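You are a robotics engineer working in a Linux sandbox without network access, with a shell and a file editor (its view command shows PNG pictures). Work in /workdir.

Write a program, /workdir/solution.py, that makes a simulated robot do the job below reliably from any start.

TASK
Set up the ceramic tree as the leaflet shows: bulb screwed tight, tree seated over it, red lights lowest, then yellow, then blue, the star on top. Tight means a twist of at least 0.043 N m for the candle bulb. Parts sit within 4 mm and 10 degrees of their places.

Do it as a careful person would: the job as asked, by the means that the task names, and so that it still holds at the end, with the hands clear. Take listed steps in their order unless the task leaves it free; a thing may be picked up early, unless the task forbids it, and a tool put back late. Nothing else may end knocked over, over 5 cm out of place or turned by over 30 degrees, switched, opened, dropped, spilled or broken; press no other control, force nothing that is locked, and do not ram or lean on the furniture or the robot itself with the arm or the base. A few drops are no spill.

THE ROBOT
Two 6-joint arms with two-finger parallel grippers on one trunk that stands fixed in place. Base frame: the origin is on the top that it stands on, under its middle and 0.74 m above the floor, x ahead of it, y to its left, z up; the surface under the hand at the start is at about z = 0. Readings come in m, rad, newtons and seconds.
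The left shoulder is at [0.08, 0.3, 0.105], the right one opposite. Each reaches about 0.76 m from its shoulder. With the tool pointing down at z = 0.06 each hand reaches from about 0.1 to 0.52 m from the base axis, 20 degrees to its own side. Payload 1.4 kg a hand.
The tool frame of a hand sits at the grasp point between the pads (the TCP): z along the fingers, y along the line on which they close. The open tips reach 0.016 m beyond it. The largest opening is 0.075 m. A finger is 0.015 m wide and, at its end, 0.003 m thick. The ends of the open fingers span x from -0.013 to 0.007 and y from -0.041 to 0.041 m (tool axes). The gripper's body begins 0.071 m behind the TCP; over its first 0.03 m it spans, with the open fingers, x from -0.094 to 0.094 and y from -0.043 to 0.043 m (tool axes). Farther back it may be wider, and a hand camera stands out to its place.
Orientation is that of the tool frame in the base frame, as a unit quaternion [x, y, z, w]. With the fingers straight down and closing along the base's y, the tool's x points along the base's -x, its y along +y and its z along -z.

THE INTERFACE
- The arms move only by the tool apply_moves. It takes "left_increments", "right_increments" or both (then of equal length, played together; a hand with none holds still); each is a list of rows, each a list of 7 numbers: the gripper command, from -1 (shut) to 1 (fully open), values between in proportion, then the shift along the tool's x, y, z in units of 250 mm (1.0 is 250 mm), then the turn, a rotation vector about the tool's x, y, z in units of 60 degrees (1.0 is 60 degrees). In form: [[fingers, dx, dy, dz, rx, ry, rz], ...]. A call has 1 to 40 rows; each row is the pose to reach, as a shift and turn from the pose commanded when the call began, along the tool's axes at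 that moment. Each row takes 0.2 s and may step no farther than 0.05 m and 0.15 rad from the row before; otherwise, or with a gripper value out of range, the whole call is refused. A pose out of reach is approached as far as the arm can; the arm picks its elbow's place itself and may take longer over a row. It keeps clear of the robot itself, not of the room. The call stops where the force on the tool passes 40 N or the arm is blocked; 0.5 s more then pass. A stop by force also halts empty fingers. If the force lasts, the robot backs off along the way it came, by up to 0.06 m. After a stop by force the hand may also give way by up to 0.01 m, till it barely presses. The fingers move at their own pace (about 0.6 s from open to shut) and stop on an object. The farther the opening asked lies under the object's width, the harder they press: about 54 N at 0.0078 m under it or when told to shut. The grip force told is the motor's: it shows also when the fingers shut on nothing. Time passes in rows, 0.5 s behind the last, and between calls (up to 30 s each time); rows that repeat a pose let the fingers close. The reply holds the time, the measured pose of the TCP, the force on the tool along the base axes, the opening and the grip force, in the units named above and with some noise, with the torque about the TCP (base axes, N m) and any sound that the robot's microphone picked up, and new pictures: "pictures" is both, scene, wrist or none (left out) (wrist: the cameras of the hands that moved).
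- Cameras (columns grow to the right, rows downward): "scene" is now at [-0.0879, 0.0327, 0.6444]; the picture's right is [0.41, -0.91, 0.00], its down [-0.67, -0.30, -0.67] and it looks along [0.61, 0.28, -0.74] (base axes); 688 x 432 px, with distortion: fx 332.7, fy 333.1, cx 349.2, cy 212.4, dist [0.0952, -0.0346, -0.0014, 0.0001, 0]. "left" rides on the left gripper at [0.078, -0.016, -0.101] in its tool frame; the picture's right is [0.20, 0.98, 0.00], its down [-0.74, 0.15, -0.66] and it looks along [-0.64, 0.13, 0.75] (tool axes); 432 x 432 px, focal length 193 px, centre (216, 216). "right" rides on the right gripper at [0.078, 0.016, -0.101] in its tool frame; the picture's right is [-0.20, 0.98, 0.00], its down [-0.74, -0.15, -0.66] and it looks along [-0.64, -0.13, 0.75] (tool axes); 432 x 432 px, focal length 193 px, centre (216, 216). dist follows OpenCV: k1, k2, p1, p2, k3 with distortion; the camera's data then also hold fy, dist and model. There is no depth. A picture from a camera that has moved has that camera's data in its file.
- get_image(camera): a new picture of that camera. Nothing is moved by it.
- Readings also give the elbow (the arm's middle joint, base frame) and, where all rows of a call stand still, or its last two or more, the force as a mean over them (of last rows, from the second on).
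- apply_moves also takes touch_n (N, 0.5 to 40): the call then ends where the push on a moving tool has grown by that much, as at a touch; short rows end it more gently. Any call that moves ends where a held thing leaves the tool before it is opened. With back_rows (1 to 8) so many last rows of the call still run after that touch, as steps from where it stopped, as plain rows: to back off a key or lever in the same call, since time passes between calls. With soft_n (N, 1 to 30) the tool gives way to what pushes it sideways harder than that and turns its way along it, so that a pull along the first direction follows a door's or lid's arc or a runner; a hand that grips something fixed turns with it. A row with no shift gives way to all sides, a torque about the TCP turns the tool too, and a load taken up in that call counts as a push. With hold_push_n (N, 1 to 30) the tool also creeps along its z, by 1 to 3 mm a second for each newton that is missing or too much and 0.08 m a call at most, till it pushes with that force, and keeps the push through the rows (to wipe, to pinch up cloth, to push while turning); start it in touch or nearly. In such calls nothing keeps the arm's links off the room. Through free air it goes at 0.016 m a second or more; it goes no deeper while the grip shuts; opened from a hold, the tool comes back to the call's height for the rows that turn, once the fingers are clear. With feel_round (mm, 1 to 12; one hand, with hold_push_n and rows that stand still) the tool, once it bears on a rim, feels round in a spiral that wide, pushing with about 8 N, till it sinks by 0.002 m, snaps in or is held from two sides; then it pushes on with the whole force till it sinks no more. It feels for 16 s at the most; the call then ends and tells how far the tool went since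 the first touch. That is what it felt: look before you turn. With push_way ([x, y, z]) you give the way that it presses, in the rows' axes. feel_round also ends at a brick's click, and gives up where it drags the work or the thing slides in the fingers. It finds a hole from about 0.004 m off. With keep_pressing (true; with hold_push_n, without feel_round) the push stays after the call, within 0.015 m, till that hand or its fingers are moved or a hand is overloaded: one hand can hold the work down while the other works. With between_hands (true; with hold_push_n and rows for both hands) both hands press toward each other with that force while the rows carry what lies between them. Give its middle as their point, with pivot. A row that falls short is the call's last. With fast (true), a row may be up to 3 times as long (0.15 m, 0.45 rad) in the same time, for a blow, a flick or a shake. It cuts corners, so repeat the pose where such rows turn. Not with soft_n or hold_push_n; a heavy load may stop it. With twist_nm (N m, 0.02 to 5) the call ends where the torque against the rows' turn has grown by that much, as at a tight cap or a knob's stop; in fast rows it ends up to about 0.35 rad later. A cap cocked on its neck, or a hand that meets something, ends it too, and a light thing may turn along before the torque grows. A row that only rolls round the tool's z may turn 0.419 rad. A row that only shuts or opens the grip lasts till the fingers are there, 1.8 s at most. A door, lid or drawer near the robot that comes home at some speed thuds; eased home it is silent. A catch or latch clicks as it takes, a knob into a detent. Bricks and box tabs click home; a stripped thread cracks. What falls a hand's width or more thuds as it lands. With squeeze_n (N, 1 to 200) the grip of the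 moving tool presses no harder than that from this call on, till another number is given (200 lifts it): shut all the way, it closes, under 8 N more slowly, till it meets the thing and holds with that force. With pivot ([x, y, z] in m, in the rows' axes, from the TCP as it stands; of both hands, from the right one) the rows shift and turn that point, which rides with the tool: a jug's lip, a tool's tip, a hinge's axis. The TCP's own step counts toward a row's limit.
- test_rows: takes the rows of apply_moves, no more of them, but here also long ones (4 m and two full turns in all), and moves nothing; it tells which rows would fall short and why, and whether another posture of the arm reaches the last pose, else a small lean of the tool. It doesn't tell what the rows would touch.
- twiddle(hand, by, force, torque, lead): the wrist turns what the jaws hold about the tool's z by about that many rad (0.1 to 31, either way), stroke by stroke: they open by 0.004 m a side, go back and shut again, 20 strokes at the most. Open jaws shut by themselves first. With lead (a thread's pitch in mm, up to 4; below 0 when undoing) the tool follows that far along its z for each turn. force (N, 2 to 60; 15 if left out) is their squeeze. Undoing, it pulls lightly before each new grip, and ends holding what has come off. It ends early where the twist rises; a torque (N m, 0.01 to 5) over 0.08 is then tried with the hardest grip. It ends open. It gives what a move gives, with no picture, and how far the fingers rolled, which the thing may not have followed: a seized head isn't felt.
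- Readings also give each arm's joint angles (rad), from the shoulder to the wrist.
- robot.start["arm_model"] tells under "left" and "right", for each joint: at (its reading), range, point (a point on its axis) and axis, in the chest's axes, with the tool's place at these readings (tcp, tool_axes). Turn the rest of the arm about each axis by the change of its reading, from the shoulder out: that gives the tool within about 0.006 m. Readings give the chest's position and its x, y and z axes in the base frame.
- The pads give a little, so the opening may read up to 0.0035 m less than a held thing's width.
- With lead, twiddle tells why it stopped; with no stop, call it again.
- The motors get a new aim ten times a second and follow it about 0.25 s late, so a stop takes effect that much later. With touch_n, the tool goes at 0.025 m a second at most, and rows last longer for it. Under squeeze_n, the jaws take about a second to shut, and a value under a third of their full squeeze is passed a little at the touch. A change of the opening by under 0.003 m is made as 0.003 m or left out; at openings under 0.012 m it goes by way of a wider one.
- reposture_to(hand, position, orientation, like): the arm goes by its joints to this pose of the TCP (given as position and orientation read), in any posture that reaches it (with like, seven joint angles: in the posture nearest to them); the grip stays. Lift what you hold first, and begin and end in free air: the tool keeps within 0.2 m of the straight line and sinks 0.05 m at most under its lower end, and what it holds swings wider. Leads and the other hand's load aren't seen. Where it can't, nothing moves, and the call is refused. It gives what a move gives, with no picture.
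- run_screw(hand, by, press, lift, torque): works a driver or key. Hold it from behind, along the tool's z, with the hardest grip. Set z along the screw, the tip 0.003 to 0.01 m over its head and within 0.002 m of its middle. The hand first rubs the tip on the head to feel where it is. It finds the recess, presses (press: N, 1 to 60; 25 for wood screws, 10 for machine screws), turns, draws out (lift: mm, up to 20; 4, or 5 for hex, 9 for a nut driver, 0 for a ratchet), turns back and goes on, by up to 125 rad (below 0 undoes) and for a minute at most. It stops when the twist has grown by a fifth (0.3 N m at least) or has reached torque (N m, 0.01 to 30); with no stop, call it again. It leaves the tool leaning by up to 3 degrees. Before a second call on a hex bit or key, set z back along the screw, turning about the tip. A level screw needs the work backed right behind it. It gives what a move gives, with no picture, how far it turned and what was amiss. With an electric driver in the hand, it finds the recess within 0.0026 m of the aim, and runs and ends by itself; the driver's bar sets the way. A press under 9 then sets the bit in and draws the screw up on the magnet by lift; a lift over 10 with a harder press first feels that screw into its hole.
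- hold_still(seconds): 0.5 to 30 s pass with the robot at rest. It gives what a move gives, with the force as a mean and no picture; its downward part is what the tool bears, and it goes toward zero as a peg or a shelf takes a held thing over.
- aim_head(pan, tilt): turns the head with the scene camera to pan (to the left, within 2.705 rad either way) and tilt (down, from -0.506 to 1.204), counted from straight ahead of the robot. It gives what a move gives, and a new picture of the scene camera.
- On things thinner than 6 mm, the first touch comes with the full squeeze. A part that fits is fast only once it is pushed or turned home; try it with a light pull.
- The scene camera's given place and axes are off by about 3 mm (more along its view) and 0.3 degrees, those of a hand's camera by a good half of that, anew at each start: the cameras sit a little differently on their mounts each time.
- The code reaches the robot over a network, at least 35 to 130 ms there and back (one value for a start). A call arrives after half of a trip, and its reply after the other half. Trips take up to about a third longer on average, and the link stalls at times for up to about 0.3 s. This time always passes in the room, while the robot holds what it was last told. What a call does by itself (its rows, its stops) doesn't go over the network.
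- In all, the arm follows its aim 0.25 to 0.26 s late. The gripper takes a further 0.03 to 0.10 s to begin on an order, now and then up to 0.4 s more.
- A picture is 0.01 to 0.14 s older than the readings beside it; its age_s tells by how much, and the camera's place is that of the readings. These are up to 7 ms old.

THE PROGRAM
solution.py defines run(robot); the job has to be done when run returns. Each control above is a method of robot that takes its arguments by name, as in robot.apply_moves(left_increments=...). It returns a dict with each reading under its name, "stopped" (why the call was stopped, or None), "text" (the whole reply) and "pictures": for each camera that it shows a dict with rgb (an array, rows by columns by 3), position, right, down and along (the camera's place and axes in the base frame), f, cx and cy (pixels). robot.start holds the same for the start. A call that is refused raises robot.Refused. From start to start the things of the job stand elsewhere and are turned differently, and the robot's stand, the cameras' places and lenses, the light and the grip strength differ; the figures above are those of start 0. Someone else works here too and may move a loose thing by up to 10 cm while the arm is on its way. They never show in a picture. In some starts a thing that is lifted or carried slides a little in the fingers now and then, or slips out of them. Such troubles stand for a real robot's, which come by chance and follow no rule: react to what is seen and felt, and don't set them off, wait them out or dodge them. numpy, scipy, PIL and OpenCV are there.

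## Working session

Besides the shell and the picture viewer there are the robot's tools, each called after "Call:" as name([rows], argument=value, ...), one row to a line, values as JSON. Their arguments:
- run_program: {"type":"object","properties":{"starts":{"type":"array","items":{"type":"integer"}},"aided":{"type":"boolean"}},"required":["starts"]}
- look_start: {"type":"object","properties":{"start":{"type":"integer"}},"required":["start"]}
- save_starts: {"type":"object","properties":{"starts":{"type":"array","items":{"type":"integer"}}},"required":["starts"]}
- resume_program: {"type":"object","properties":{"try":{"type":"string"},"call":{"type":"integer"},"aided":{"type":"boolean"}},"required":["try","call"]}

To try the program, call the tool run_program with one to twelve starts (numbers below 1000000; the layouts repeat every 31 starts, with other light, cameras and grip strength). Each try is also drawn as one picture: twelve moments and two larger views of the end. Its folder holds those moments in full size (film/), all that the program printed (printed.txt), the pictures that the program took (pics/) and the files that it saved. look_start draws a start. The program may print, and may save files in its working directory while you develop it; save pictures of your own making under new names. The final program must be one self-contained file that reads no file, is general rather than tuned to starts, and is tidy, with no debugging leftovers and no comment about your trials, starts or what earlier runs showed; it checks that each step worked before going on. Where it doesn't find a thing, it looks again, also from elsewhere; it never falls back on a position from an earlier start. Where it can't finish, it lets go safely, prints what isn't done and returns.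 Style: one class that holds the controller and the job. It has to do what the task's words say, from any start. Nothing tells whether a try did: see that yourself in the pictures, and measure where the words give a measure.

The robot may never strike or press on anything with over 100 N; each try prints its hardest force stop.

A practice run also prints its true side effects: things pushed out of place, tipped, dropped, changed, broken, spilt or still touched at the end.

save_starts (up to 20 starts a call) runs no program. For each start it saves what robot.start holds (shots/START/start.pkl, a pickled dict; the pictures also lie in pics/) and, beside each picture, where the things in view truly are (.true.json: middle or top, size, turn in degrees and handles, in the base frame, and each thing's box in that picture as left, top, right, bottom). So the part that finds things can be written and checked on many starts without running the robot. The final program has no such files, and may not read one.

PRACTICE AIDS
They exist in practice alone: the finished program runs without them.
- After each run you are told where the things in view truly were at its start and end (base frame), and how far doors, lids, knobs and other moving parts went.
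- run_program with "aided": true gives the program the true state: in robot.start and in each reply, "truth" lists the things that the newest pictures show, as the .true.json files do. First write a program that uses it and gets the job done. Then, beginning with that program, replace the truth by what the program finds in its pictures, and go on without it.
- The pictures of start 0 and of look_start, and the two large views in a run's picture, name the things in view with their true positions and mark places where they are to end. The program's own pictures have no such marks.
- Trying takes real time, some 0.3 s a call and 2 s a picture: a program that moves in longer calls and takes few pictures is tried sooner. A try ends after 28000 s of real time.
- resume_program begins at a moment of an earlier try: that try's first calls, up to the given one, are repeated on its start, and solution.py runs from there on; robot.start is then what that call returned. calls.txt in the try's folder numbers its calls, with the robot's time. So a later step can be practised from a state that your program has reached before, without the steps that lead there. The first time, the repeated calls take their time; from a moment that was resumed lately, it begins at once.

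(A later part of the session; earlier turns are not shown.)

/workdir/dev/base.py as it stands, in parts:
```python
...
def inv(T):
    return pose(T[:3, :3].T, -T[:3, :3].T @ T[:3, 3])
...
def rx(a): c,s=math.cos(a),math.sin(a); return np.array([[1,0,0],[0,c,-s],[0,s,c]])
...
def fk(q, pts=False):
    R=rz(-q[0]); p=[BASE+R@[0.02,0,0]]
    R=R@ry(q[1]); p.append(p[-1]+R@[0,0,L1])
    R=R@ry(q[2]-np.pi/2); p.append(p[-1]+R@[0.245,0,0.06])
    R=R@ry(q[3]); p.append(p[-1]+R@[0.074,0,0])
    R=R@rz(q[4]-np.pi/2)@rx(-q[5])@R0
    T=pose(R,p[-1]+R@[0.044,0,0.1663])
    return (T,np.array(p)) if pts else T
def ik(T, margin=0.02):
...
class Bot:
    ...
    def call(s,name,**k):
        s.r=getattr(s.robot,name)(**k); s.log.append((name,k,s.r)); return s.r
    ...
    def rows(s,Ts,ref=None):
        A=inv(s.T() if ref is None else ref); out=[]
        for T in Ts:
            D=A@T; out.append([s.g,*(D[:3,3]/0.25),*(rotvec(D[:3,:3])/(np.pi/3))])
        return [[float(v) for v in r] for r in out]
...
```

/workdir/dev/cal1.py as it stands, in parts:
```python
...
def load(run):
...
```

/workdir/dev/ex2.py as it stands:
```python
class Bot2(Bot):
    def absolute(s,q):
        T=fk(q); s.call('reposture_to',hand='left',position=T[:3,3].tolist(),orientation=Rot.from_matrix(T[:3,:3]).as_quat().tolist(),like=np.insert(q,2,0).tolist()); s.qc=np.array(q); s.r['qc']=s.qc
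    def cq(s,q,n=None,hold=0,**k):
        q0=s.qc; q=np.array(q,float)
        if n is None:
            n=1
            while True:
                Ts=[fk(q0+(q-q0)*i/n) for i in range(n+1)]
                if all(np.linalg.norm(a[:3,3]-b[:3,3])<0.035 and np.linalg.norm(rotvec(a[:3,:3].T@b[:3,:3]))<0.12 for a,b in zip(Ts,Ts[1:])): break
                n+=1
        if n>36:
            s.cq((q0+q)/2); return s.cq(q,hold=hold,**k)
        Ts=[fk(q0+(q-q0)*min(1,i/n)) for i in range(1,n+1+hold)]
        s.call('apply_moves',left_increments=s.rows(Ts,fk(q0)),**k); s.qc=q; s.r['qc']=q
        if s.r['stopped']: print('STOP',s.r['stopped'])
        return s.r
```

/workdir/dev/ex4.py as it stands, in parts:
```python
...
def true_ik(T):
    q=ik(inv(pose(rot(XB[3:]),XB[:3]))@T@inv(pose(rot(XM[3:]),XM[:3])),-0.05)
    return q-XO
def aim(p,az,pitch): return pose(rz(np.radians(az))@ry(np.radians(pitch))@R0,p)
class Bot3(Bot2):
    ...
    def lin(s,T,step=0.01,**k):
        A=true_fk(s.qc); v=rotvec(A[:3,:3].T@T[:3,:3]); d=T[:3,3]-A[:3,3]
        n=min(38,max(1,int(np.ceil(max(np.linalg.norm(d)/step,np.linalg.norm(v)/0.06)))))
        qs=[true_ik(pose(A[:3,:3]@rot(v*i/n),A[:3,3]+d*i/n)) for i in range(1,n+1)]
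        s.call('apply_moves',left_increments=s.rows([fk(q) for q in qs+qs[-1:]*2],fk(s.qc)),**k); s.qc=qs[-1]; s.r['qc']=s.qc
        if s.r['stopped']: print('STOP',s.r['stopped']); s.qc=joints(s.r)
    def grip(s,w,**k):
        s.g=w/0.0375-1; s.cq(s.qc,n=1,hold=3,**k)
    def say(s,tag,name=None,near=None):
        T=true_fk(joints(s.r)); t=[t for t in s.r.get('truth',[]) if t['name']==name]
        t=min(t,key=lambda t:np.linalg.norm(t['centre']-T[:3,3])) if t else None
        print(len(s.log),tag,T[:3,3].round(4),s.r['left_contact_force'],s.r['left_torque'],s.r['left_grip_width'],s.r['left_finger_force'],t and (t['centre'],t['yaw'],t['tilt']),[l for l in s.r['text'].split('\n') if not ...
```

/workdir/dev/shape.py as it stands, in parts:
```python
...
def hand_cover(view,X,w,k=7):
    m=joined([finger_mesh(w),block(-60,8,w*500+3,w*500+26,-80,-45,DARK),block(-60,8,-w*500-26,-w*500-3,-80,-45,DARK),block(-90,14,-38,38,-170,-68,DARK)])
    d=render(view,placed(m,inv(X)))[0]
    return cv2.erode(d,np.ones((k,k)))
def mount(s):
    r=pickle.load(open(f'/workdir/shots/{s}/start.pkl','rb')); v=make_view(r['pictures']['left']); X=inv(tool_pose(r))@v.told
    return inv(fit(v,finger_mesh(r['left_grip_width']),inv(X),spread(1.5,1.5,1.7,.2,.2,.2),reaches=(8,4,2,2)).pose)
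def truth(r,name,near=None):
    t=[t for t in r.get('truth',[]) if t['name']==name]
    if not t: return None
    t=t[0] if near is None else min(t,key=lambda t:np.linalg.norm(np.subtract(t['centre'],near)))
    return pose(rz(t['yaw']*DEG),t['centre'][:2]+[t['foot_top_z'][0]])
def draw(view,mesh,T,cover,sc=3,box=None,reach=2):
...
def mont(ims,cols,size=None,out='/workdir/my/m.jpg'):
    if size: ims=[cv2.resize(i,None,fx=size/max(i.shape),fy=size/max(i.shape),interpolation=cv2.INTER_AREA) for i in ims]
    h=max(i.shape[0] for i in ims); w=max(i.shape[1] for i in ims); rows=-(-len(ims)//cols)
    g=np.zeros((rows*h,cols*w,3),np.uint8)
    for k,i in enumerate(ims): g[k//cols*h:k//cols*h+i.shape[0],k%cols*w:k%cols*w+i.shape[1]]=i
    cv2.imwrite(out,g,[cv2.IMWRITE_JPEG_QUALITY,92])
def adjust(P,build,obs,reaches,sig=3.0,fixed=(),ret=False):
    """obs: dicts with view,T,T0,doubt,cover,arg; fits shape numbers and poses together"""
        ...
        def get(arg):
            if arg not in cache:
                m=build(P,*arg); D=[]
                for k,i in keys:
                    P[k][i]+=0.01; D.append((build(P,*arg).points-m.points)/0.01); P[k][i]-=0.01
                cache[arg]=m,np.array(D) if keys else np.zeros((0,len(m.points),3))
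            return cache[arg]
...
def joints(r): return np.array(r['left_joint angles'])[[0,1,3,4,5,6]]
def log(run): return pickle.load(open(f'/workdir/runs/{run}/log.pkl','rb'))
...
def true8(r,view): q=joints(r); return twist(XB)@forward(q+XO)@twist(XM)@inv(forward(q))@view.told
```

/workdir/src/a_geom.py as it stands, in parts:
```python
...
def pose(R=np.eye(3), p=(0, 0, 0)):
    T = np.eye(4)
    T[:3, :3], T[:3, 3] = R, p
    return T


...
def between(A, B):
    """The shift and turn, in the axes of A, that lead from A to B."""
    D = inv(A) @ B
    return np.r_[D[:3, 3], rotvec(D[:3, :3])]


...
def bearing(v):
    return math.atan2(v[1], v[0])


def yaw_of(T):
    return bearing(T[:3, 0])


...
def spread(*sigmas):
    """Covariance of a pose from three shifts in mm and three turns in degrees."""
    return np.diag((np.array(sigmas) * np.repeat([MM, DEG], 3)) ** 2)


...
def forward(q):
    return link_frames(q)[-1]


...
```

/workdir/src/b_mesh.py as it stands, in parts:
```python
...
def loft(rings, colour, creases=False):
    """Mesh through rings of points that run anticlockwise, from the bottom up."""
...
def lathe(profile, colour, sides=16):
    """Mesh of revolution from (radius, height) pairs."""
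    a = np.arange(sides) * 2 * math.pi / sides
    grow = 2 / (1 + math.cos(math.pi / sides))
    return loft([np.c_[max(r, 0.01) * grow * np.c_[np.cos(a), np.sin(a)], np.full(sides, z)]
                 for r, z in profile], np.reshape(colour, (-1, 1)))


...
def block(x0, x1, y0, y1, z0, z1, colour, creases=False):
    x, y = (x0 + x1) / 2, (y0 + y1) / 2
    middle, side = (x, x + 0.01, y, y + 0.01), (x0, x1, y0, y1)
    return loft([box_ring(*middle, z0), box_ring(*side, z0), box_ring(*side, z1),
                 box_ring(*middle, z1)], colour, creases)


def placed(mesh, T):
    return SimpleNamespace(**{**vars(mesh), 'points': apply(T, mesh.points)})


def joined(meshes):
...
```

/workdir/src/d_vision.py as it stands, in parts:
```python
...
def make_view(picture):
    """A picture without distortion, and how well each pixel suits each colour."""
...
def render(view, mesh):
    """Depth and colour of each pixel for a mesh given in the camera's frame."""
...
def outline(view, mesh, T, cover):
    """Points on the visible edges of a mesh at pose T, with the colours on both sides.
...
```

View /workdir/my/m.jpg

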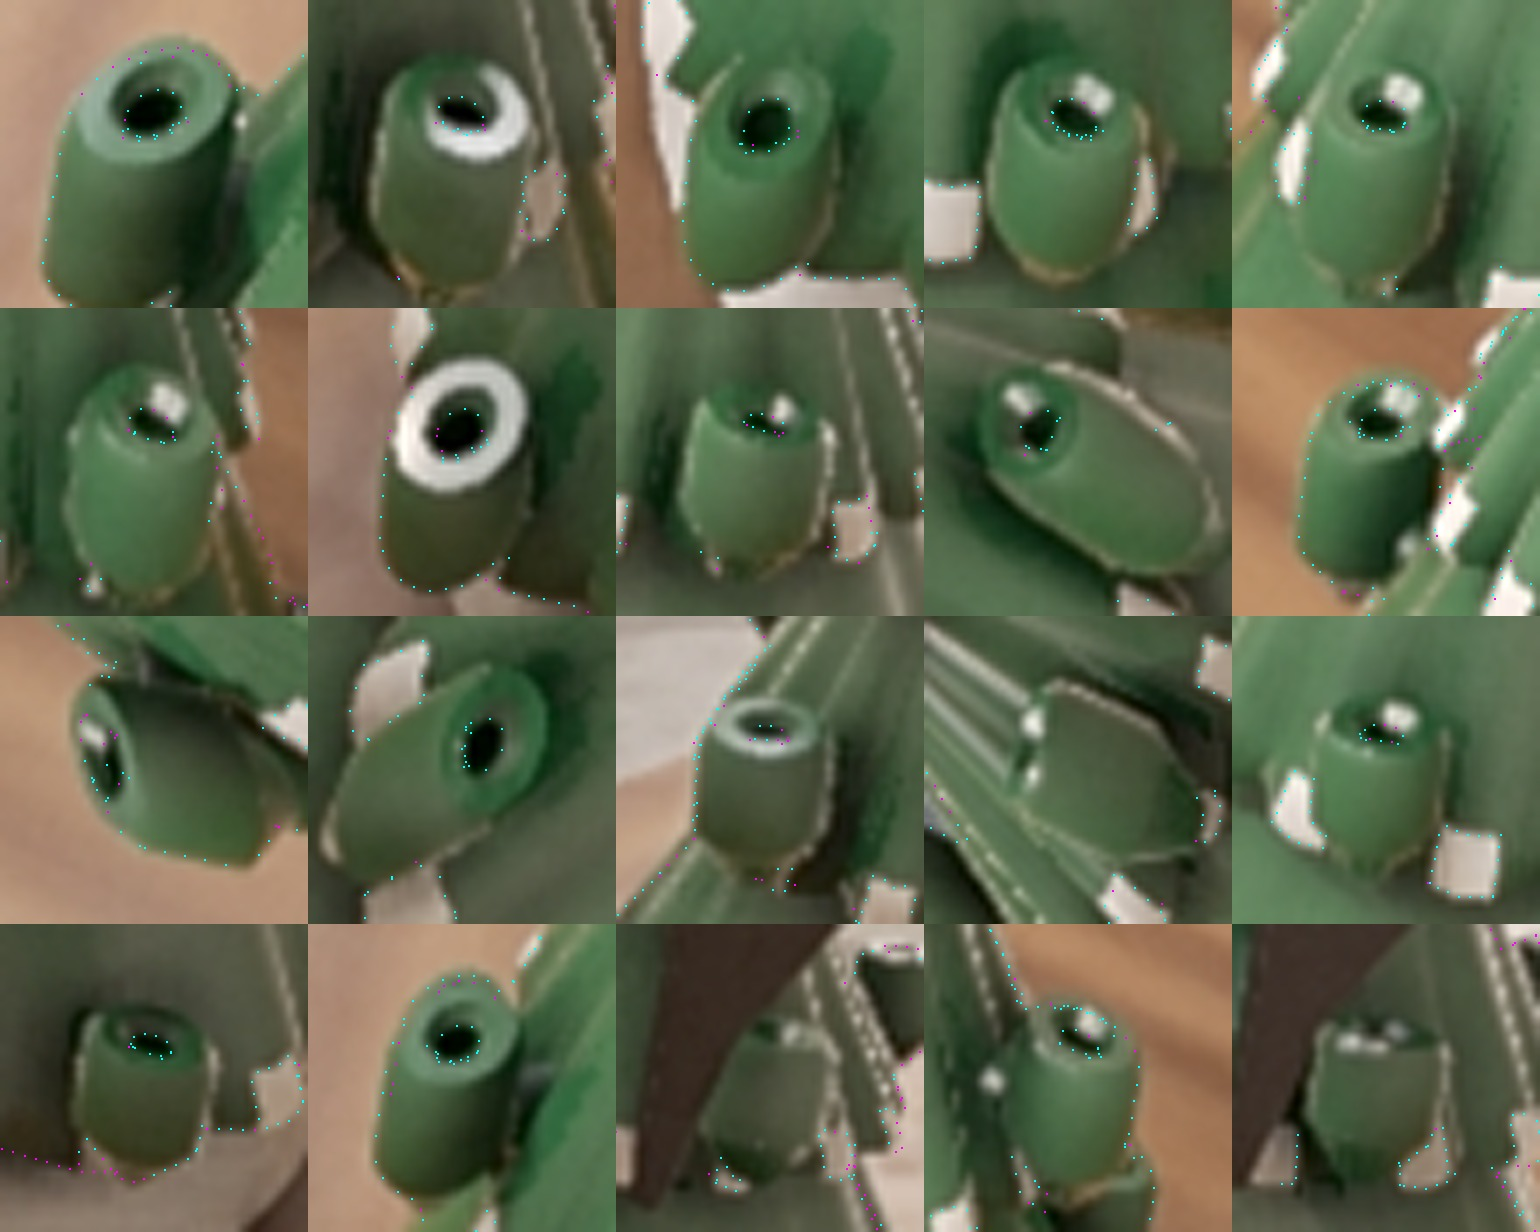

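```bash
cd /workdir; cat > dev/f3.py <<'E'
exec(open('/workdir/dev/shape.py').read())
def foot_mesh(P):
    d=np.reshape(P['dome'],(-1,2)); b,bz=P['boss']; r,top,ri=P['socket']
    return joined([lathe([(0,0),*d,(0,d[-1,1])],WHITE,40),block(-b,b,-b,b,d[-1,1],bz,WHITE,True),lathe([(r,bz-.1),(r,top),(ri,top),(ri,top-10),(0,top-10)],DARK,24),lathe([(r+1,bz+.02),(r,bz+.03),(r-1,bz+.04)],[WHITE,DARK],24)])
FOOT={'dome':[68,0,67,6,62,14,53,22,38,28],'boss':[21,40],'socket':[11,54,6]}
def peg_mesh(P,c=RED): return lathe([(0,0),*np.reshape(P['stem'],(-1,2)),*np.c_[P['r'],P['z']],(0,P['top'][0])],c,12)
PEG={'stem':[1,0,1.9,2,1.9,10.5],'r':[4,5.6,6,5.3,3.2],'z':[10.5,13.5,18,23.5,29],'top':[33.5]}
def bulb_mesh(P): return lathe([(0,0),*np.reshape(P['stem'],(-1,2)),*np.c_[P['r'],P['z']],(0,P['top'][0])],[BRASS]*3+[WHITE]*(len(P['r'])+1),16)
BULB={'stem':[2,0,5,2,5,13],'r':[9,11,10.3,7.5,3.5],'z':[18,25,31,39,46],'top':[49.5]}
def star_mesh(P):
    R,r,z,t,te=P['star']; a=np.arange(10)*np.pi/5+np.pi/2; rr=np.tile([R,r],5)
    ring=lambda s,y:np.c_[rr*s*np.cos(a),rr*s*np.sin(a),y+0*a]
    body=placed(loft([ring(.001,-t),ring(1,-te),ring(1,te),ring(.001,t)],ORANGE),pose(rx(np.pi/2),[0,0,z*MM]))
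    return joined([body,lathe([(0,0),*np.reshape(P['stem'],(-1,2))],ORANGE,12)])
STAR={'star':[22,9.5,36,3.6,3.0],'stem':[1,0,1.9,2,1.9,10.5,6,10.5,6,13,3,16,3,28]}
def board_mesh(P): return block(*P['b'],0,P['h'][0],WOOD,True)
BOARD={'b':[-105,105,-60,60],'h':[16]}
def views():
    V=pickle.load(open('my/V.pkl','rb')); X={8:mount(8),11:mount(11)}; out=[]
    tr={8:log('006_start8')[1][2],11:log('006_start11')[1][2]}
    for o in V:
        s=11 if '11' in o['run'] else 8; r=o['r']; v=make_view(r['pictures']['left'])
        out.append(dict(view=v,C=o['C'],cover=hand_cover(v,X[s],r['left_grip_width']),tr=tr[s],i=s*100+o['i']))
    return out
if __name__=='__main__':
    VS=views(); ims=[]
    for name,build,P in (('tree foot',foot_mesh,FOOT),('candle bulb',bulb_mesh,BULB),('tree star',star_mesh,STAR),('peg light',peg_mesh,PEG)):
        c=[]
        for o in VS:
            T=inv(o['C'])@truth(o['tr'],name); n=len(outline(o['view'],build(P),T,o['cover']).uv)
            if n>15: c.append((n,o,T))
        c.sort(key=lambda t:-t[0]); print(name,[(n,o['i']) for n,o,T in c[:8]])
        for n,o,T in c[0:8:2]: ims.append(draw(o['view'],build(P),T,o['cover'],sc=2 if 'foot' in name else 5)[::-1,::-1])
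    mont(ims,4,400)
E
python dev/f3.py
```

```text
tree foot [(310, 1136), (275, 1139), (270, 838), (210, 1131), (209, 1128), (208, 809), (208, 1118), (203, 808)]
candle bulb [(91, 826), (81, 808), (79, 1115), (77, 816), (71, 818), (69, 1119), (68, 1118), (67, 809)]
tree star [(119, 825), (112, 826), (112, 1112), (107, 822), (106, 1115), (105, 811), (103, 1114), (101, 808)]
peg light [(45, 808), (39, 812), (39, 813), (39, 817), (39, 818), (39, 1119), (38, 809), (37, 814)]
```

View /workdir/my/m.jpg

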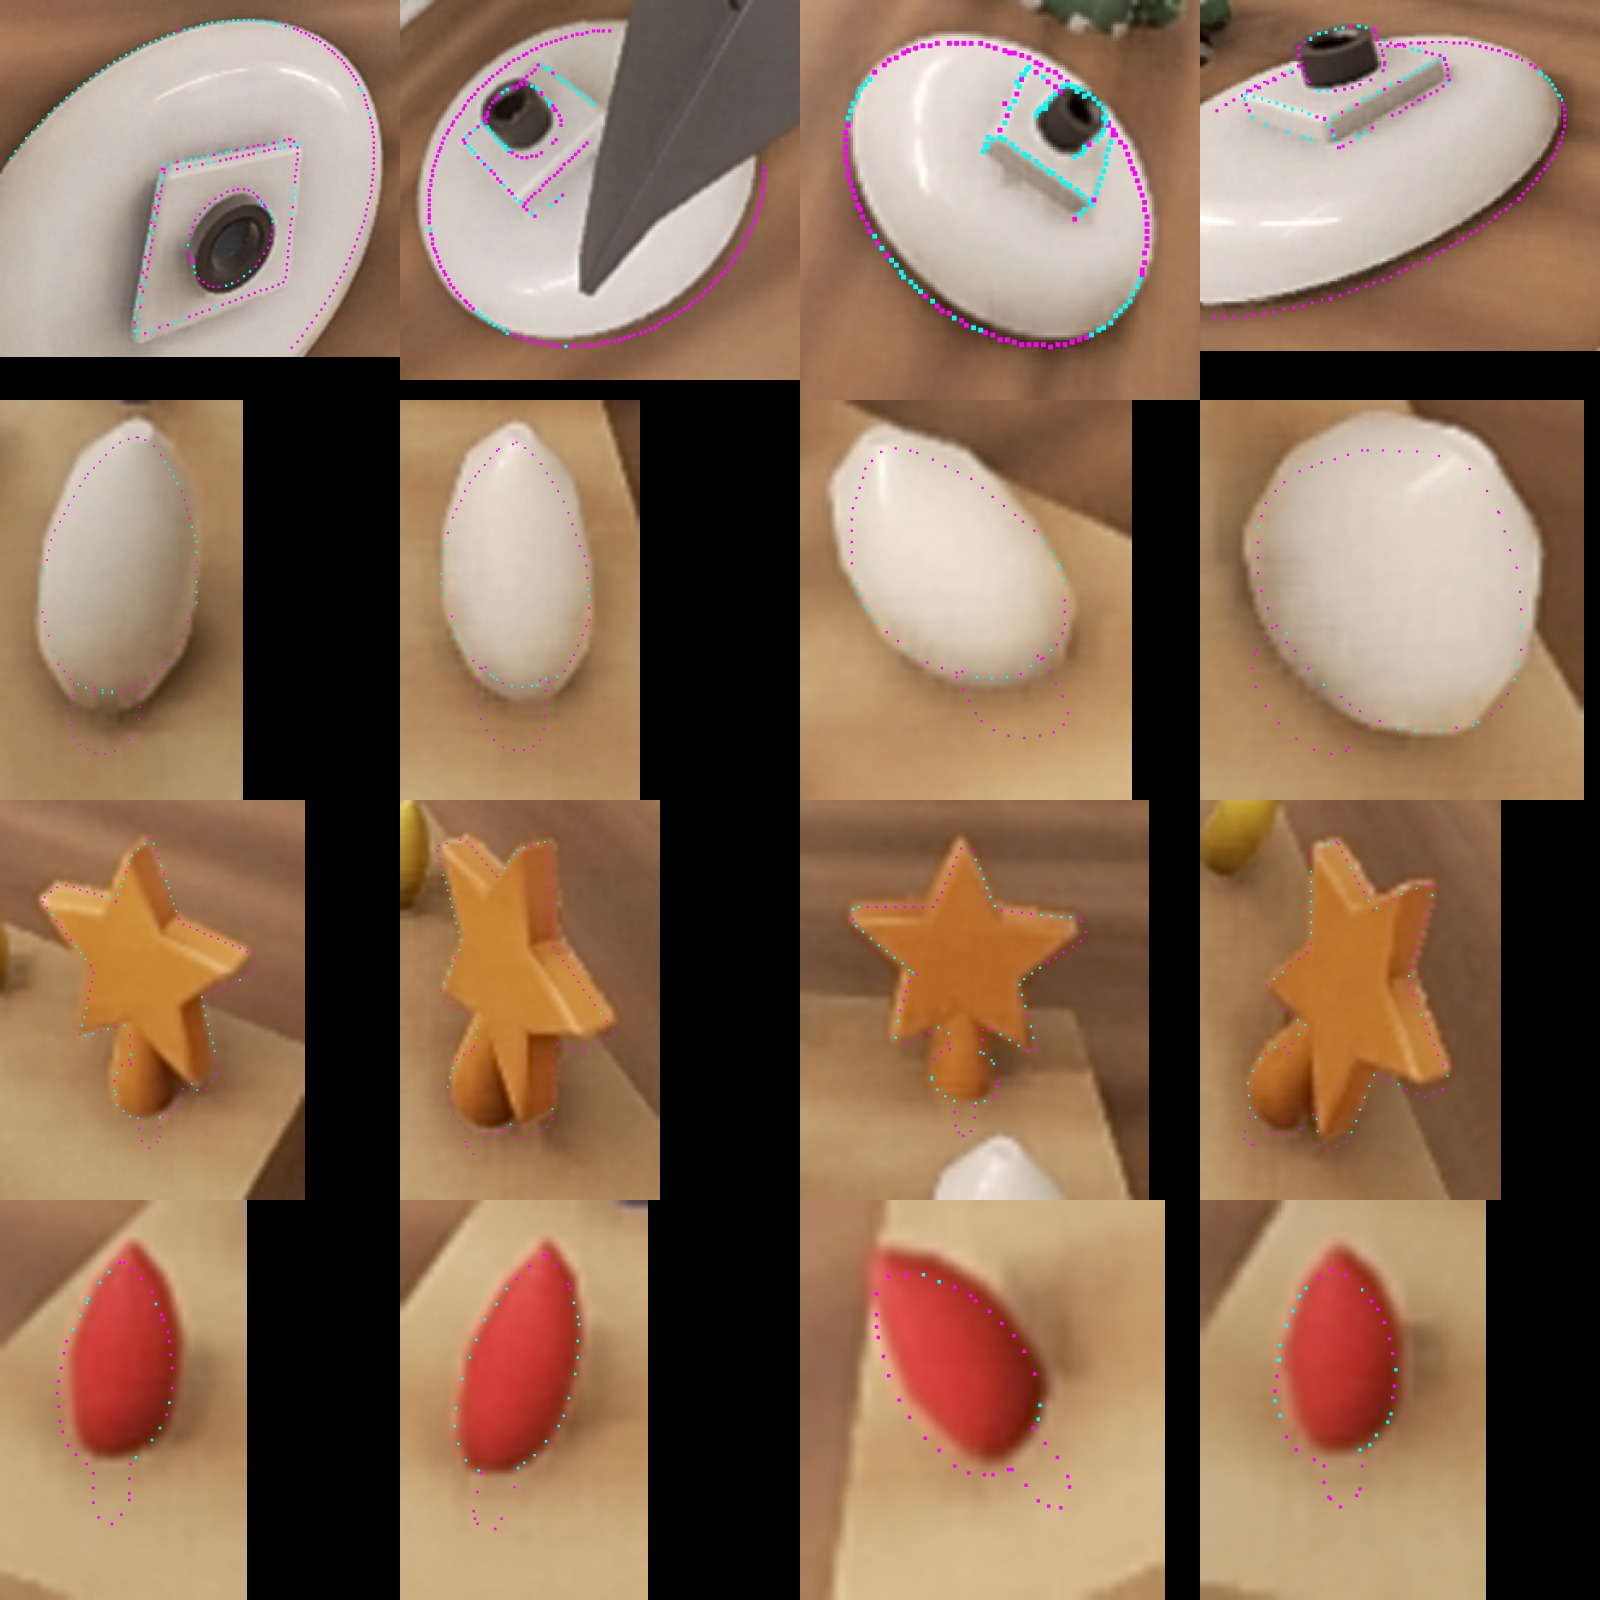

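```bash
cd /workdir; python - <<'E'
s=open('dev/f3.py').read()
s=s[:s.index("if __name__")]
s=s.replace("b,bz=P['boss']","b,b2,bz=P['boss']").replace("block(-b,b,-b,b,","block(-b,b,-b2,b2,").replace("'boss':[21,40]","'boss':[21,21,39]").replace("lathe([(0,0),*d,","lathe([(0,d[0,1]),*d,").replace("[68,0,67,6,62,14,53,22,38,28]","[68,3,67,9,62,16,53,23,38,28]")
s=s.replace("'r':[9,11,10.3,7.5,3.5],'z':[18,25,31,39,46],'top':[49.5]","'r':[10,11,9.8,6.8,2.2],'z':[19,26,35,43,49.5],'top':[50.5]").replace("[2,0,5,2,5,13]","[2,0,5,2,5.5,13]").replace("6,10.5,6,13,3,16,3,28]","5,10.5,5.8,13,3.5,20,3,28]").replace("'top':[33.5]","'top':[35]").replace("5.3,3.2]","5.3,3.4]").replace("23.5,29]","24,30]")
s+='''
if __name__=='__main__':
    VS=views(); ims=[]; X=mount(8); out={}
    held=[]
    for run in ('007_start8','008_start8'):
        for i,(_,_,r) in enumerate(log(run)):
            if 'left' in (r.get('pictures') or {}) and i>1 and (run[2]=='7' or i<22):
                v=make_view(r['pictures']['left']); held.append(dict(view=v,C=true8(r,v),cover=hand_cover(v,X,r['left_grip_width'],5),tr=r,i=int(run[2])*1000+i,grip=r['left_finger_force']>3))
    for name,build,P in (('tree foot',foot_mesh,FOOT),('candle bulb',bulb_mesh,BULB),('tree star',star_mesh,STAR),('peg light',peg_mesh,PEG)):
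        obs=[]
        for o in VS+held:
            ts=[t for t in o['tr']['truth'] if t['name']==name]
            for k,t in enumerate(ts):
                W=truth({'truth':[t]},name); up=W[2,3]>0.018
                if o['i']>2000 and not up and name!='tree foot': continue
                if o['i']>2000 and name=='tree foot' and (o['i']<8000 or o['grip'] and o['i']>8015): continue
                arg=((RED+k//4 if len(ts)==12 else RED,) if name=='peg light' else ())
                T=inv(o['C'])@W; cover=o['cover']
                if not up and name!='tree foot': cover=np.minimum(cover,render(o['view'],placed(block(-30,30,-30,30,0,16.3,WOOD),inv(o['C'])@pose(p=W[:3,3]*[1,1,0])))[0])
                n=len(outline(o['view'],build(P,*arg),T,cover).uv)
                if n>(28 if arg else 50): obs.append(dict(view=o['view'],T=T,T0=T,doubt=spread(1.5,1.5,1.,4,4,3) if up else spread(1,1,1,.5,.5,.5)/2,cover=cover,arg=arg,n=n+up*100,i=o['i']))
        print(name,len(obs))
        adjust(P,build,obs,[7,5,3],fixed=list(P))
        P=adjust(P,build,obs,[4,3,3,2,2,2,2,2],sig=0.3); print(P); out[name]=P
        D=np.array([between(o['T0'],o['T']) for o in obs])*np.repeat([1000,57.3],3); print(D.mean(0),D.std(0))
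        obs.sort(key=lambda o:-o['n']); print([(o['i'],round(o['share'],2)) for o in obs[:12]])
        for o in obs[0:10:2]: ims.append(draw(o['view'],build(P,*o['arg']),o['T'],o['cover'],sc=2 if 'foot' in name else 5)[::-1,::-1])
    mont(ims,5,330); pickle.dump(out,open('my/shapes.pkl','wb'))
'''
open('dev/f3.py','w').write(s)
E
time python dev/f3.py | sed 's/np.float64//g'
```

```text
tree foot 75
share 0.734 min 0.17 med miss 0.408
share 0.861 min 0.30 med miss 0.202
{'dome': [68.19, 6.46, 65.92, 12.54, 64.16, 16.4, 54.12, 25.6, 38.28, 29.45], 'boss': [21.6, 21.03, 39.83], 'socket': [10.61, 54.38, 6.07]}
[ 0.07  0.06 -0.01 -0.17  0.13  0.  ] [0.93 0.97 1.13 0.18 0.15 0.04]
[(8007, (0.3)), (8010, (0.82)), (1136, (0.79)), (1139, (0.76)), (838, (0.92)), (809, (0.87)), (1131, (0.85)), (808, (0.87)), (1128, (0.91)), (814, (0.86)), (1118, (0.82)), (810, (0.83))]
candle bulb 32
share 0.444 min 0.20 med miss 0.827
share 0.733 min 0.28 med miss 0.184
{'stem': [1.38, 0.75, 4.97, 3.21, 7.28, 13.56], 'r': [10.72, 10.99, 10.75, 7.99, 2.1], 'z': [20.15, 25.94, 33.89, 44.18, 51.39], 'top': [51.17]}
[ 0.3   0.42  0.18  0.17 -0.35  0.02] [0.49 0.48 0.58 0.56 1.06 0.06]
[(7016, (0.5)), (7015, (0.47)), (8018, (0.48)), (8019, (0.53)), (8014, (0.51)), (8020, (0.48)), (8016, (0.51)), (8021, (0.34)), (8017, (0.53)), (826, (0.72)), (808, (0.93)), (1115, (0.87))]
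tree star 41
share 0.598 min 0.40 med miss 0.629
share 0.807 min 0.60 med miss 0.205
{'star': [21.2, 10.34, 37.52, 3.85, 3.36], 'stem': [0.77, 0.45, 2.1, 2.08, 2.28, 10.5, 5.82, 11.2, 5.91, 13.63, 4.98, 20.48, 2.47, 27.87]}
[-0.31  0.22  0.01  0.05 -0.    0.07] [0.55 0.4  0.31 0.36 0.23 0.34]
[(7025, (0.77)), (7024, (0.83)), (7026, (0.83)), (1112, (0.86)), (825, (0.72)), (826, (0.75)), (821, (0.7)), (822, (0.87)), (1111, (0.81)), (1114, (0.82)), (811, (0.78)), (810, (0.81))]
peg light 169
share 0.868 min 0.51 med miss 0.257
share 0.904 min 0.65 med miss 0.156
{'stem': [0.86, 0.27, 1.91, 1.97, 2.31, 10.4], 'r': [4.68, 5.36, 5.88, 5.73, 3.93], 'z': [10.93, 12.77, 19.36, 22.49, 28.87], 'top': [35.58]}
[ 0.09  0.11  0.   -0.   -0.01  0.  ] [0.44 0.4  0.31 0.19 0.27 0.02]
[(7007, (0.86)), (808, (0.97)), (808, (0.86)), (808, (0.98)), (825, (0.96)), (808, (0.96)), (825, (0.93)), (826, (0.95)), (826, (0.95)), (1112, (0.95)), (1112, (0.91)), (1115, (0.97))]
real	0m12.290s
user	0m11.267s
sys	0m1.224s
```

View /workdir/my/m.jpg

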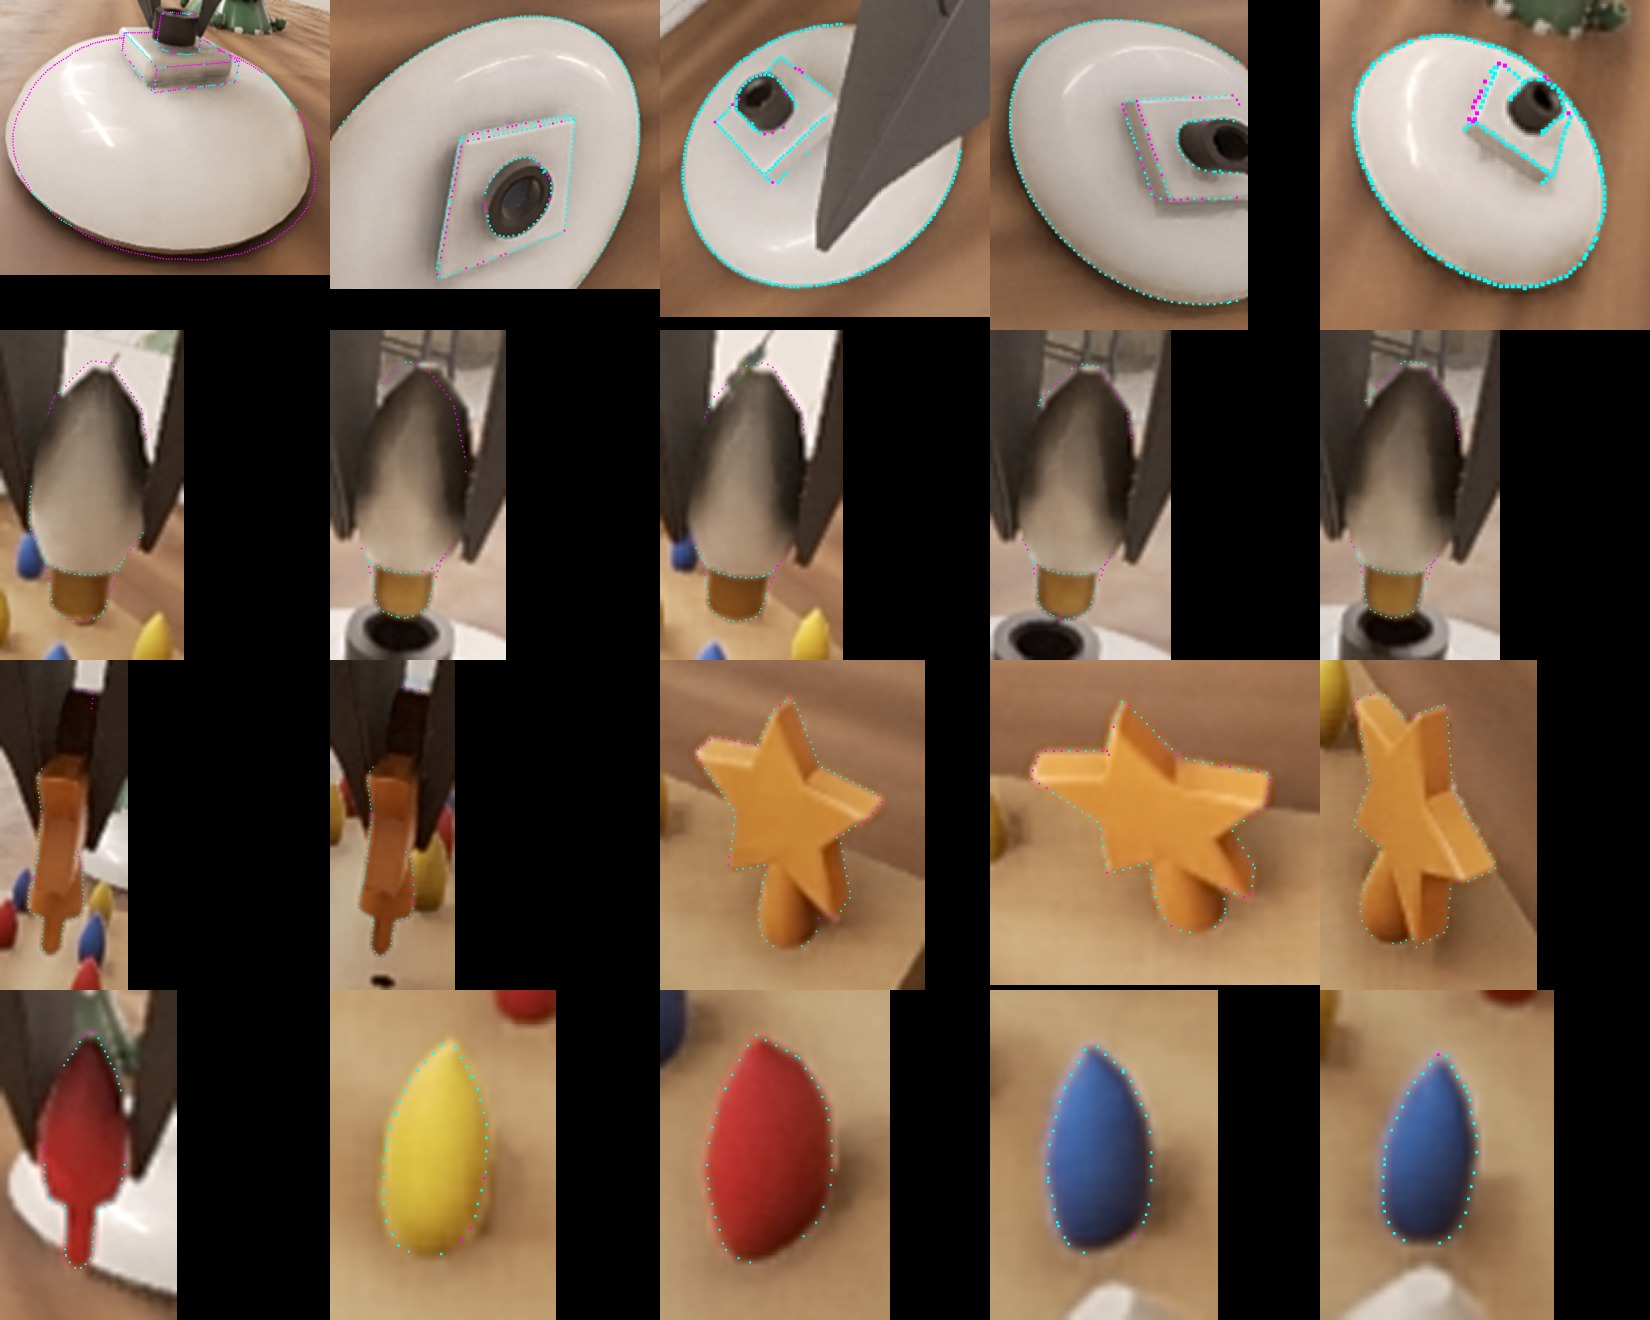

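```bash
cd /workdir; cat dev/ex7r.py; cat > /tmp/a.py <<'E'
exec(open('/workdir/dev/shape.py').read())
L=log('010_start8')
for i in list(range(20,29))+list(range(47,57)):
    n,k,r=L[i]; T=forward(joints(r)); C=forward(r['qc']); t=truth(r,'glazed tree'); f=truth(r,'tree foot')
    print(i,len(k.get('left_increments',[])),'az %.1f cmd %.1f'%(bearing(T[:3,2])/DEG,bearing(C[:3,2])/DEG),(T[:3,3]-C[:3,3])*1000,r['left_grip_width'],r['left_finger_force'],r['left_contact_force'],r['left_torque'],t is not None and (t[:3,3]*1000,round(yaw_of(t)/DEG)),f is not None and round(yaw_of(f)/DEG))
print(L[25][2]['text'])
for s in range(0,31,3):
    r=pickle.load(open(f'shots/{s}/start.pkl','rb')); t=json.load(open(f'shots/{s}/pics/000_scene.true.json')); t=t if isinstance(t,list) else t[list(t)[0]]
    print(s,[x['foot_top_z'] for x in t if x['name'] in('tree foot','glazed tree')], r['left_position'], r['right_position'])
E
python /tmp/a.py; cat dev/ex5r.py dev/ex6r.py
```

```text
def tr(b,name): return [t for t in b.r['truth'] if t['name']==name][0]
def run(robot):
    np.set_printoptions(precision=4,suppress=True,linewidth=150)
    b=Bot3(robot); b.g=0.0
    b.absolute(ik(aim([0.42,0.19,0.25],-20,40)))
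    name='glazed tree'; F=np.array([0.519,0.159,0])
    def views():
        b.g=0.015/0.0375-1
        for az in (30,-20,-70):
            u=rz(np.radians(az))[:,0]
            for r,z,pi in ((0.01,0.26,40),(0.06,0.19,50),(0.08,0.15,55),(0.095,0.11,55),(0.1,0.16,68),(0.06,0.25,40)):
                try: b.lin(aim(F-u*r+[0,0,z],az,pi),step=0.02,pictures='wrist')
                except TypeError: print('no',az,r)
    views()
    for a0,a1,pi in ((35,-70,25),(-70,-30,25)):
        p=F+[0,0,0.204]; b.g=0.2
        b.lin(aim(p+[0,0,0.05],a0,pi))
        b.lin(aim(p,a0,pi),pictures='wrist'); b.say('at',name)
        b.grip(0,squeeze_n=200,pictures='wrist'); b.say('grip',name)
        for az in np.linspace(a0,a1,4)[1:]:
            b.lin(aim(p,az,pi),pictures='both'); b.say('turn %d'%az,name); print(tr(b,'tree foot'))
        b.cq(joints(b.r)); b.grip(0.045,pictures='both'); b.say('open',name)
        b.lin(aim(p+[0,0,0.05],a1,pi))
        F=np.array(tr(b,name)['centre'])*[1,1,0] if 'truth' in b.r and b.r['truth'] else F
        if a1==-70: views()
    b.to(aim([0.35,0.25,0.2],-20,50),pictures='both')
    b.save()
20 33 az 34.4 cmd 34.4 [0.03 0.9  2.1 ] 0.0444 0.0 [-1.2, 1.9, -1.5] [-0.01, -0.01, -0.04] (array([519., 159.,  28.]), -169) -169
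21 8 az 34.7 cmd 34.4 [-0.67  0.27 -1.67] 0.0444 0.1 [1.4, -0.4, -0.3] [0.07, 0.05, -0.01] (array([519., 159.,  28.]), -169) -169
22 4 az 34.4 cmd 34.4 [-0.87 -0.38 -1.71] 0.0234 57.5 [2.0, -1.0, -0.1] [0.03, 0.15, 0.02] (array([518., 159.,  28.]), -169) -169
23 13 az 1.3 cmd 0.1 [-0.12  2.27 -1.87] 0.0231 58.0 [-2.6, -1.0, -1.1] [-0.13, -0.07, 0.21] (array([516., 162.,  28.]), 176) 178
24 13 az -31.9 cmd -34.0 [ 0.15  3.78 -2.57] 0.0231 57.8 [-0.9, -0.2, 0.8] [0.13, -0.02, 0.19] (array([517., 166.,  28.]), 154) 156
25 13 az -67.2 cmd -68.7 [ 1.78  4.36 -2.35] 0.0234 57.8 [-2.4, 0.6, 0.1] [0.01, 0.03, 0.04] (array([520., 169.,  28.]), 134) 136
26 1 az -67.1 cmd -67.2 [ 0.08  0.2  -0.18] 0.0234 57.6 [2.9, -0.1, 1.1] [0.02, 0.08, -0.04] (array([520., 169.,  28.]), 134) 136
27 4 az -67.1 cmd -67.2 [ 0.04  0.18 -0.18] 0.0444 0.0 [0.7, 0.0, -0.2] [0.0, 0.0, -0.05] (array([520., 169.,  28.]), 134) 136
28 8 az -68.2 cmd -68.7 [0.54 1.3  0.72] 0.0444 0.0 [-2.3, 0.3, -0.6] [0.0, -0.01, 0.01] (array([520., 169.,  28.]), 134) 136
47 9 az -68.4 cmd -68.7 [ 2.86  1.31 -1.92] 0.0444 0.1 [2.8, 0.3, 0.8] [0.04, 0.06, 0.0] (array([520., 169.,  28.]), 134) 136
48 8 az -68.3 cmd -68.7 [ 0.7   2.26 -0.94] 0.0444 0.0 [2.0, 0.1, 0.3] [0.01, 0.05, 0.01] (array([520., 169.,  28.]), 134) 136
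49 4 az -68.9 cmd -68.7 [ 0.09  1.49 -1.05] 0.0234 58.2 [-2.3, -0.9, 0.2] [-0.09, -0.14, 0.0] (array([520., 169.,  28.]), 134) 136
50 6 az -56.9 cmd -55.3 [-1.79 -1.46 -1.42] 0.0234 58.0 [0.6, 1.4, -0.5] [-0.03, -0.14, -0.27] (array([519., 167.,  28.]), 143) 141
51 6 az -44.3 cmd -42.2 [-2.35 -2.93 -0.76] 0.0234 58.6 [0.4, 1.2, -0.1] [0.05, -0.13, -0.32] (array([519., 166.,  28.]), 145) 143
52 6 az -32.0 cmd -29.1 [-2.58 -5.56 -0.65] 0.0234 57.6 [2.9, 0.3, 1.0] [0.12, -0.05, -0.35] (array([518., 162.,  28.]), 155) 153
53 1 az -32.6 cmd -32.0 [-0.96 -2.66  0.14] 0.0234 58.5 [4.7, -0.9, 1.7] [0.04, -0.04, -0.09] (array([518., 162.,  28.]), 155) 153
54 4 az -32.4 cmd -32.0 [-0.41 -0.84  0.14] 0.0451 0.0 [0.9, -0.9, -1.0] [0.0, -0.01, -0.04] (array([518., 162.,  28.]), 155) 153
55 8 az -29.4 cmd -29.1 [ 0.56 -1.1   1.46] 0.0451 0.0 [-2.1, 0.3, -0.8] [0.02, -0.02, -0.07] (array([518., 162.,  28.]), 155) 153
56 6 az -19.4 cmd -19.1 [ 1.17 -1.86  0.56] 0.0451 0.0 [1.9, -0.7, 1.8] [-0.05, -0.03, -0.01] (array([518., 162.,  28.]), 155) 153
time: 420.1
left_position: [0.5184, 0.1663, 0.2017]
left_orientation: [0.47, 0.701, -0.295, 0.448]
left_contact_force: [-2.4, 0.6, 0.1]
left_mean force: [-4.07, -0.76, -0.39]
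left_torque: [0.01, 0.03, 0.04]
left_grip_width: 0.0234
left_finger_force: 57.8
left_joint angles: [0.03, 0.332, 0.0, 1.426, 0.658, 0.602, -0.759]
left_elbow: [0.1659, 0.2969, 0.3549]
right_position: [0.3804, -0.4073, 0.1207]
right_orientation: [-0.001, 1.0, 0.003, -0.01]
right_contact_force: [-0.4, 0.0, 0.0]
right_mean force: [0.03, 0.41, 0.15]
right_torque: [0.02, -0.01, 0.0]
right_grip_width: 0.0749
right_finger_force: 0.2
right_joint angles: [-0.286, 0.443, 0.0, 1.302, 1.417, 1.569, -0.288]
right_elbow: [0.188, -0.338, 0.344]
left joints allow a turn about the tool's z of: [1.222, -2.967]
chest position: [-0.0001, -0.0001, 0.1051]
chest axes: [[1.0, 0.0, 0.0], [0.0, 1.0, 0.0], [0.0, 0.0, 1.0]]
head pan, tilt: [0.099, 0.798]
def tr(b,name): return [t for t in b.r['truth'] if t['name']==name][0]
def run(robot):
    np.set_printoptions(precision=4,suppress=True,linewidth=150)
    b=Bot3(robot)
    b.call('aim_head',pan=0.1,tilt=0.8)
    b.absolute(ik(aim([0.4,0.22,0.16],-20,70)))
    p=np.array([0.563,-0.011,0.058]); name='tree foot'; b.g=0.3
    b.to(aim(p+[0,0,0.05],-30,48))
    b.lin(aim(p,-30,48))
    b.grip(0,squeeze_n=200)
    b.lin(aim(p+[0,0.07,0.01],-25,48),step=0.008)
    b.lin(aim(p+[-0.04,0.19,0.01],-20,48),step=0.008,pictures='wrist'); b.say('drag',name)
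    b.cq(joints(b.r))
    b.grip(0.05)
    T=true_fk(b.qc); T[2,3]+=0.06; b.lin(T,pictures='wrist'); F=np.array(tr(b,name)['centre']); b.say('foot',name)
    name='candle bulb'; p=np.array([0.251,0.089,0.036]); az=-45; pi=58; b.g=0.05
    b.to(aim(p+[0,0,0.06],az,pi))
    b.lin(aim(p,az,pi),pictures='wrist'); b.say('at',name)
    b.grip(0,squeeze_n=15,pictures='wrist'); b.say('grip',name)
    b.lin(aim(p+[0,0,0.08],az,pi),step=0.004,pictures='wrist'); b.say('up',name)
    p=F*[1,1,0]+[0,0,0.095]; az=35
    b.to(aim(p+[0,0,0.03],az,pi))
    for i in range(4):
        b.lin(aim(p,az,pi),pictures='wrist'); b.say('over',name)
        p+=(F*[1,1,0]+[0,0,0.083]-tr(b,name)['centre'])*0.8
    p[2]-=0.02
    b.lin(aim(p,az,pi),step=0.002,pictures='wrist'); b.say('down',name)
    off=rz(-np.radians(az))@(p-F)
    P=lambda az,dz=0:aim(F+rz(np.radians(az))@off+[0,0,dz],az,pi)
    for k in range(12):
        for az in (2,-31,-65):
            b.lin(P(az),pictures='wrist'); b.say('turn %d'%az,name)
        b.lin(P(az,0.006)); b.grip(0.034,pictures='wrist'); b.say('open',name)
        b.lin(P(35,0.006)); b.grip(0,squeeze_n=10,pictures='wrist'); b.say('grip',name)
    b.grip(0.05)
    b.lin(P(35,0.08),pictures='both')
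    b.save()
def tr(b,name): return [t for t in b.r['truth'] if t['name']==name][0]
def run(robot):
    np.set_printoptions(precision=4,suppress=True,linewidth=150)
    b=Bot3(robot)
    b.absolute(ik(aim([0.5,0.1,0.2],-25,40)))
    name='glazed tree'; F=np.array([0.519,0.159,0]); Fy=-169
    u=rz(np.radians(-23))[:,0]
    p=np.array([0.762,0,0.103])+rz(np.radians(142))[:,0]*0.048-u*0.007; b.g=0.032/0.0375-1; az=-23; pi=14
    b.to(aim(p-u*0.04+[0,0,0.07],az,pi))
    b.lin(aim(p-u*0.02,az,pi),pictures='wrist'); b.say('pre',name)
    b.lin(aim(p,az,pi),pictures='wrist'); b.say('at',name)
    b.grip(0,squeeze_n=200,pictures='wrist'); b.say('grip',name)
    for i in range(1,5):
        b.lin(aim(p-u*0.02*i+[0,0,0.008],az,pi),step=0.004,pictures='wrist'); b.say('drag',name)
    b.cq(joints(b.r)); b.grip(0.035)
    b.lin(aim(p-u*0.12+[0,0,0.08],az,pi),pictures='wrist'); b.say('back',name)
    t=tr(b,name); p=np.array(t['centre']); p[2]=0.174; pi=20; b.g=0.3
    b.lin(aim(p-u*0.04,az,pi))
    b.lin(aim(p,az,pi),pictures='wrist'); b.say('at',name)
    b.grip(0,pictures='wrist'); b.say('grip',name)
    for dz in (0.02,0.04,0.06):
        b.lin(aim(p+[0,0,dz]-u*dz*0.3,az,pi),step=0.005,pictures='wrist'); b.say('lift',name)
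    b.lin(aim(p+[0,0,0.14]-u*0.06,az,pi),pictures='both'); b.say('lift',name)
    p=F+[0,0,0.31]
    for z in (0.2,0.2,0.16,0.145,0.145):
        b.lin(aim(p,az,pi),pictures='both'); b.say('over',name)
        t=tr(b,name); p+=(F+[0,0,z]-t['centre']); az+=Fy-t['yaw']
    for i in range(6):
        p[2]-=0.008
        b.lin(aim(p,az,pi),step=0.003,pictures='both'); b.say('down %.3f'%p[2],name)
    b.grip(0.05,pictures='both'); b.say('open',name)
    b.lin(aim(p-u*0.06+[0,0,0.02],az,pi),pictures='both'); b.say('back',name); b.say('back','tree foot')
    b.save()Traceback (most recent call last):
  File "/tmp/a.py", line 9, in <module>
    print(s,[x['foot_top_z'] for x in t if x['name'] in('tree foot','glazed tree')], r['left_position'], r['right_position'])
                                      ^
TypeError: 'float' object is not iterable
```

```bash
cd /workdir; cat > dev/ex8r.py <<'E'
def tr(b,name): return [t for t in b.r['truth'] if t['name']==name][0]
def run(robot):
    np.set_printoptions(precision=4,suppress=True,linewidth=150)
    b=Bot3(robot); b.g=0.0
    b.absolute(ik(aim([0.42,0.19,0.25],-20,40)))
    name='glazed tree'; F=np.array([0.519,0.159,0]); a0,a1=25,-65; res=[]
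    for lift,deep,pi,n in ((0,0,25,12),(0,0,25,36),(0,0.012,25,16),(0,0.012,25,16),(0.015,0,25,16),(0.015,0,25,16),(0.025,0,25,16),(0.025,0,25,16),(0.02,0.01,40,16),(0.02,0.01,40,16)):
        p=F+[0,0,0.204]; b.g=0.2
        A=lambda az,dz=0:aim(p+[0,0,dz],az,pi)@pose(p=[0,0,deep])
        b.lin(A(a0,0.05))
        b.lin(A(a0)); b.grip(0,squeeze_n=200,pictures='wrist'); t0=tr(b,name)
        if lift: b.lin(A(a0,lift),pictures='wrist'); b.say('lift',name)
        qs=[true_ik(A(az,lift)) for az in np.linspace(a0,a1,n+1)[1:]]
        b.call('apply_moves',left_increments=b.rows([fk(q) for q in qs+qs[-1:]*2],fk(b.qc)),pictures='wrist'); b.qc=qs[-1]; b.say('turn',name); t1=tr(b,name)
        if lift: b.lin(A(a1))
        b.cq(joints(b.r)); b.grip(0.045,pictures='wrist'); b.say('open',name); t2=tr(b,name)
        res.append((lift,deep,pi,n,a1-a0,(t2['yaw']-t0['yaw']+180)%360-180,t1['centre'],t1['tilt'],t2['centre']))
        b.lin(A(a1,0.05)); F=np.array(t2['centre'])*[1,1,0]; a0,a1=a1,a0
    for r in res: print(r)
E
cat dev/base.py dev/ex2.py dev/ex4.py dev/ex8r.py > solution.py
```

```text
(no output)
```

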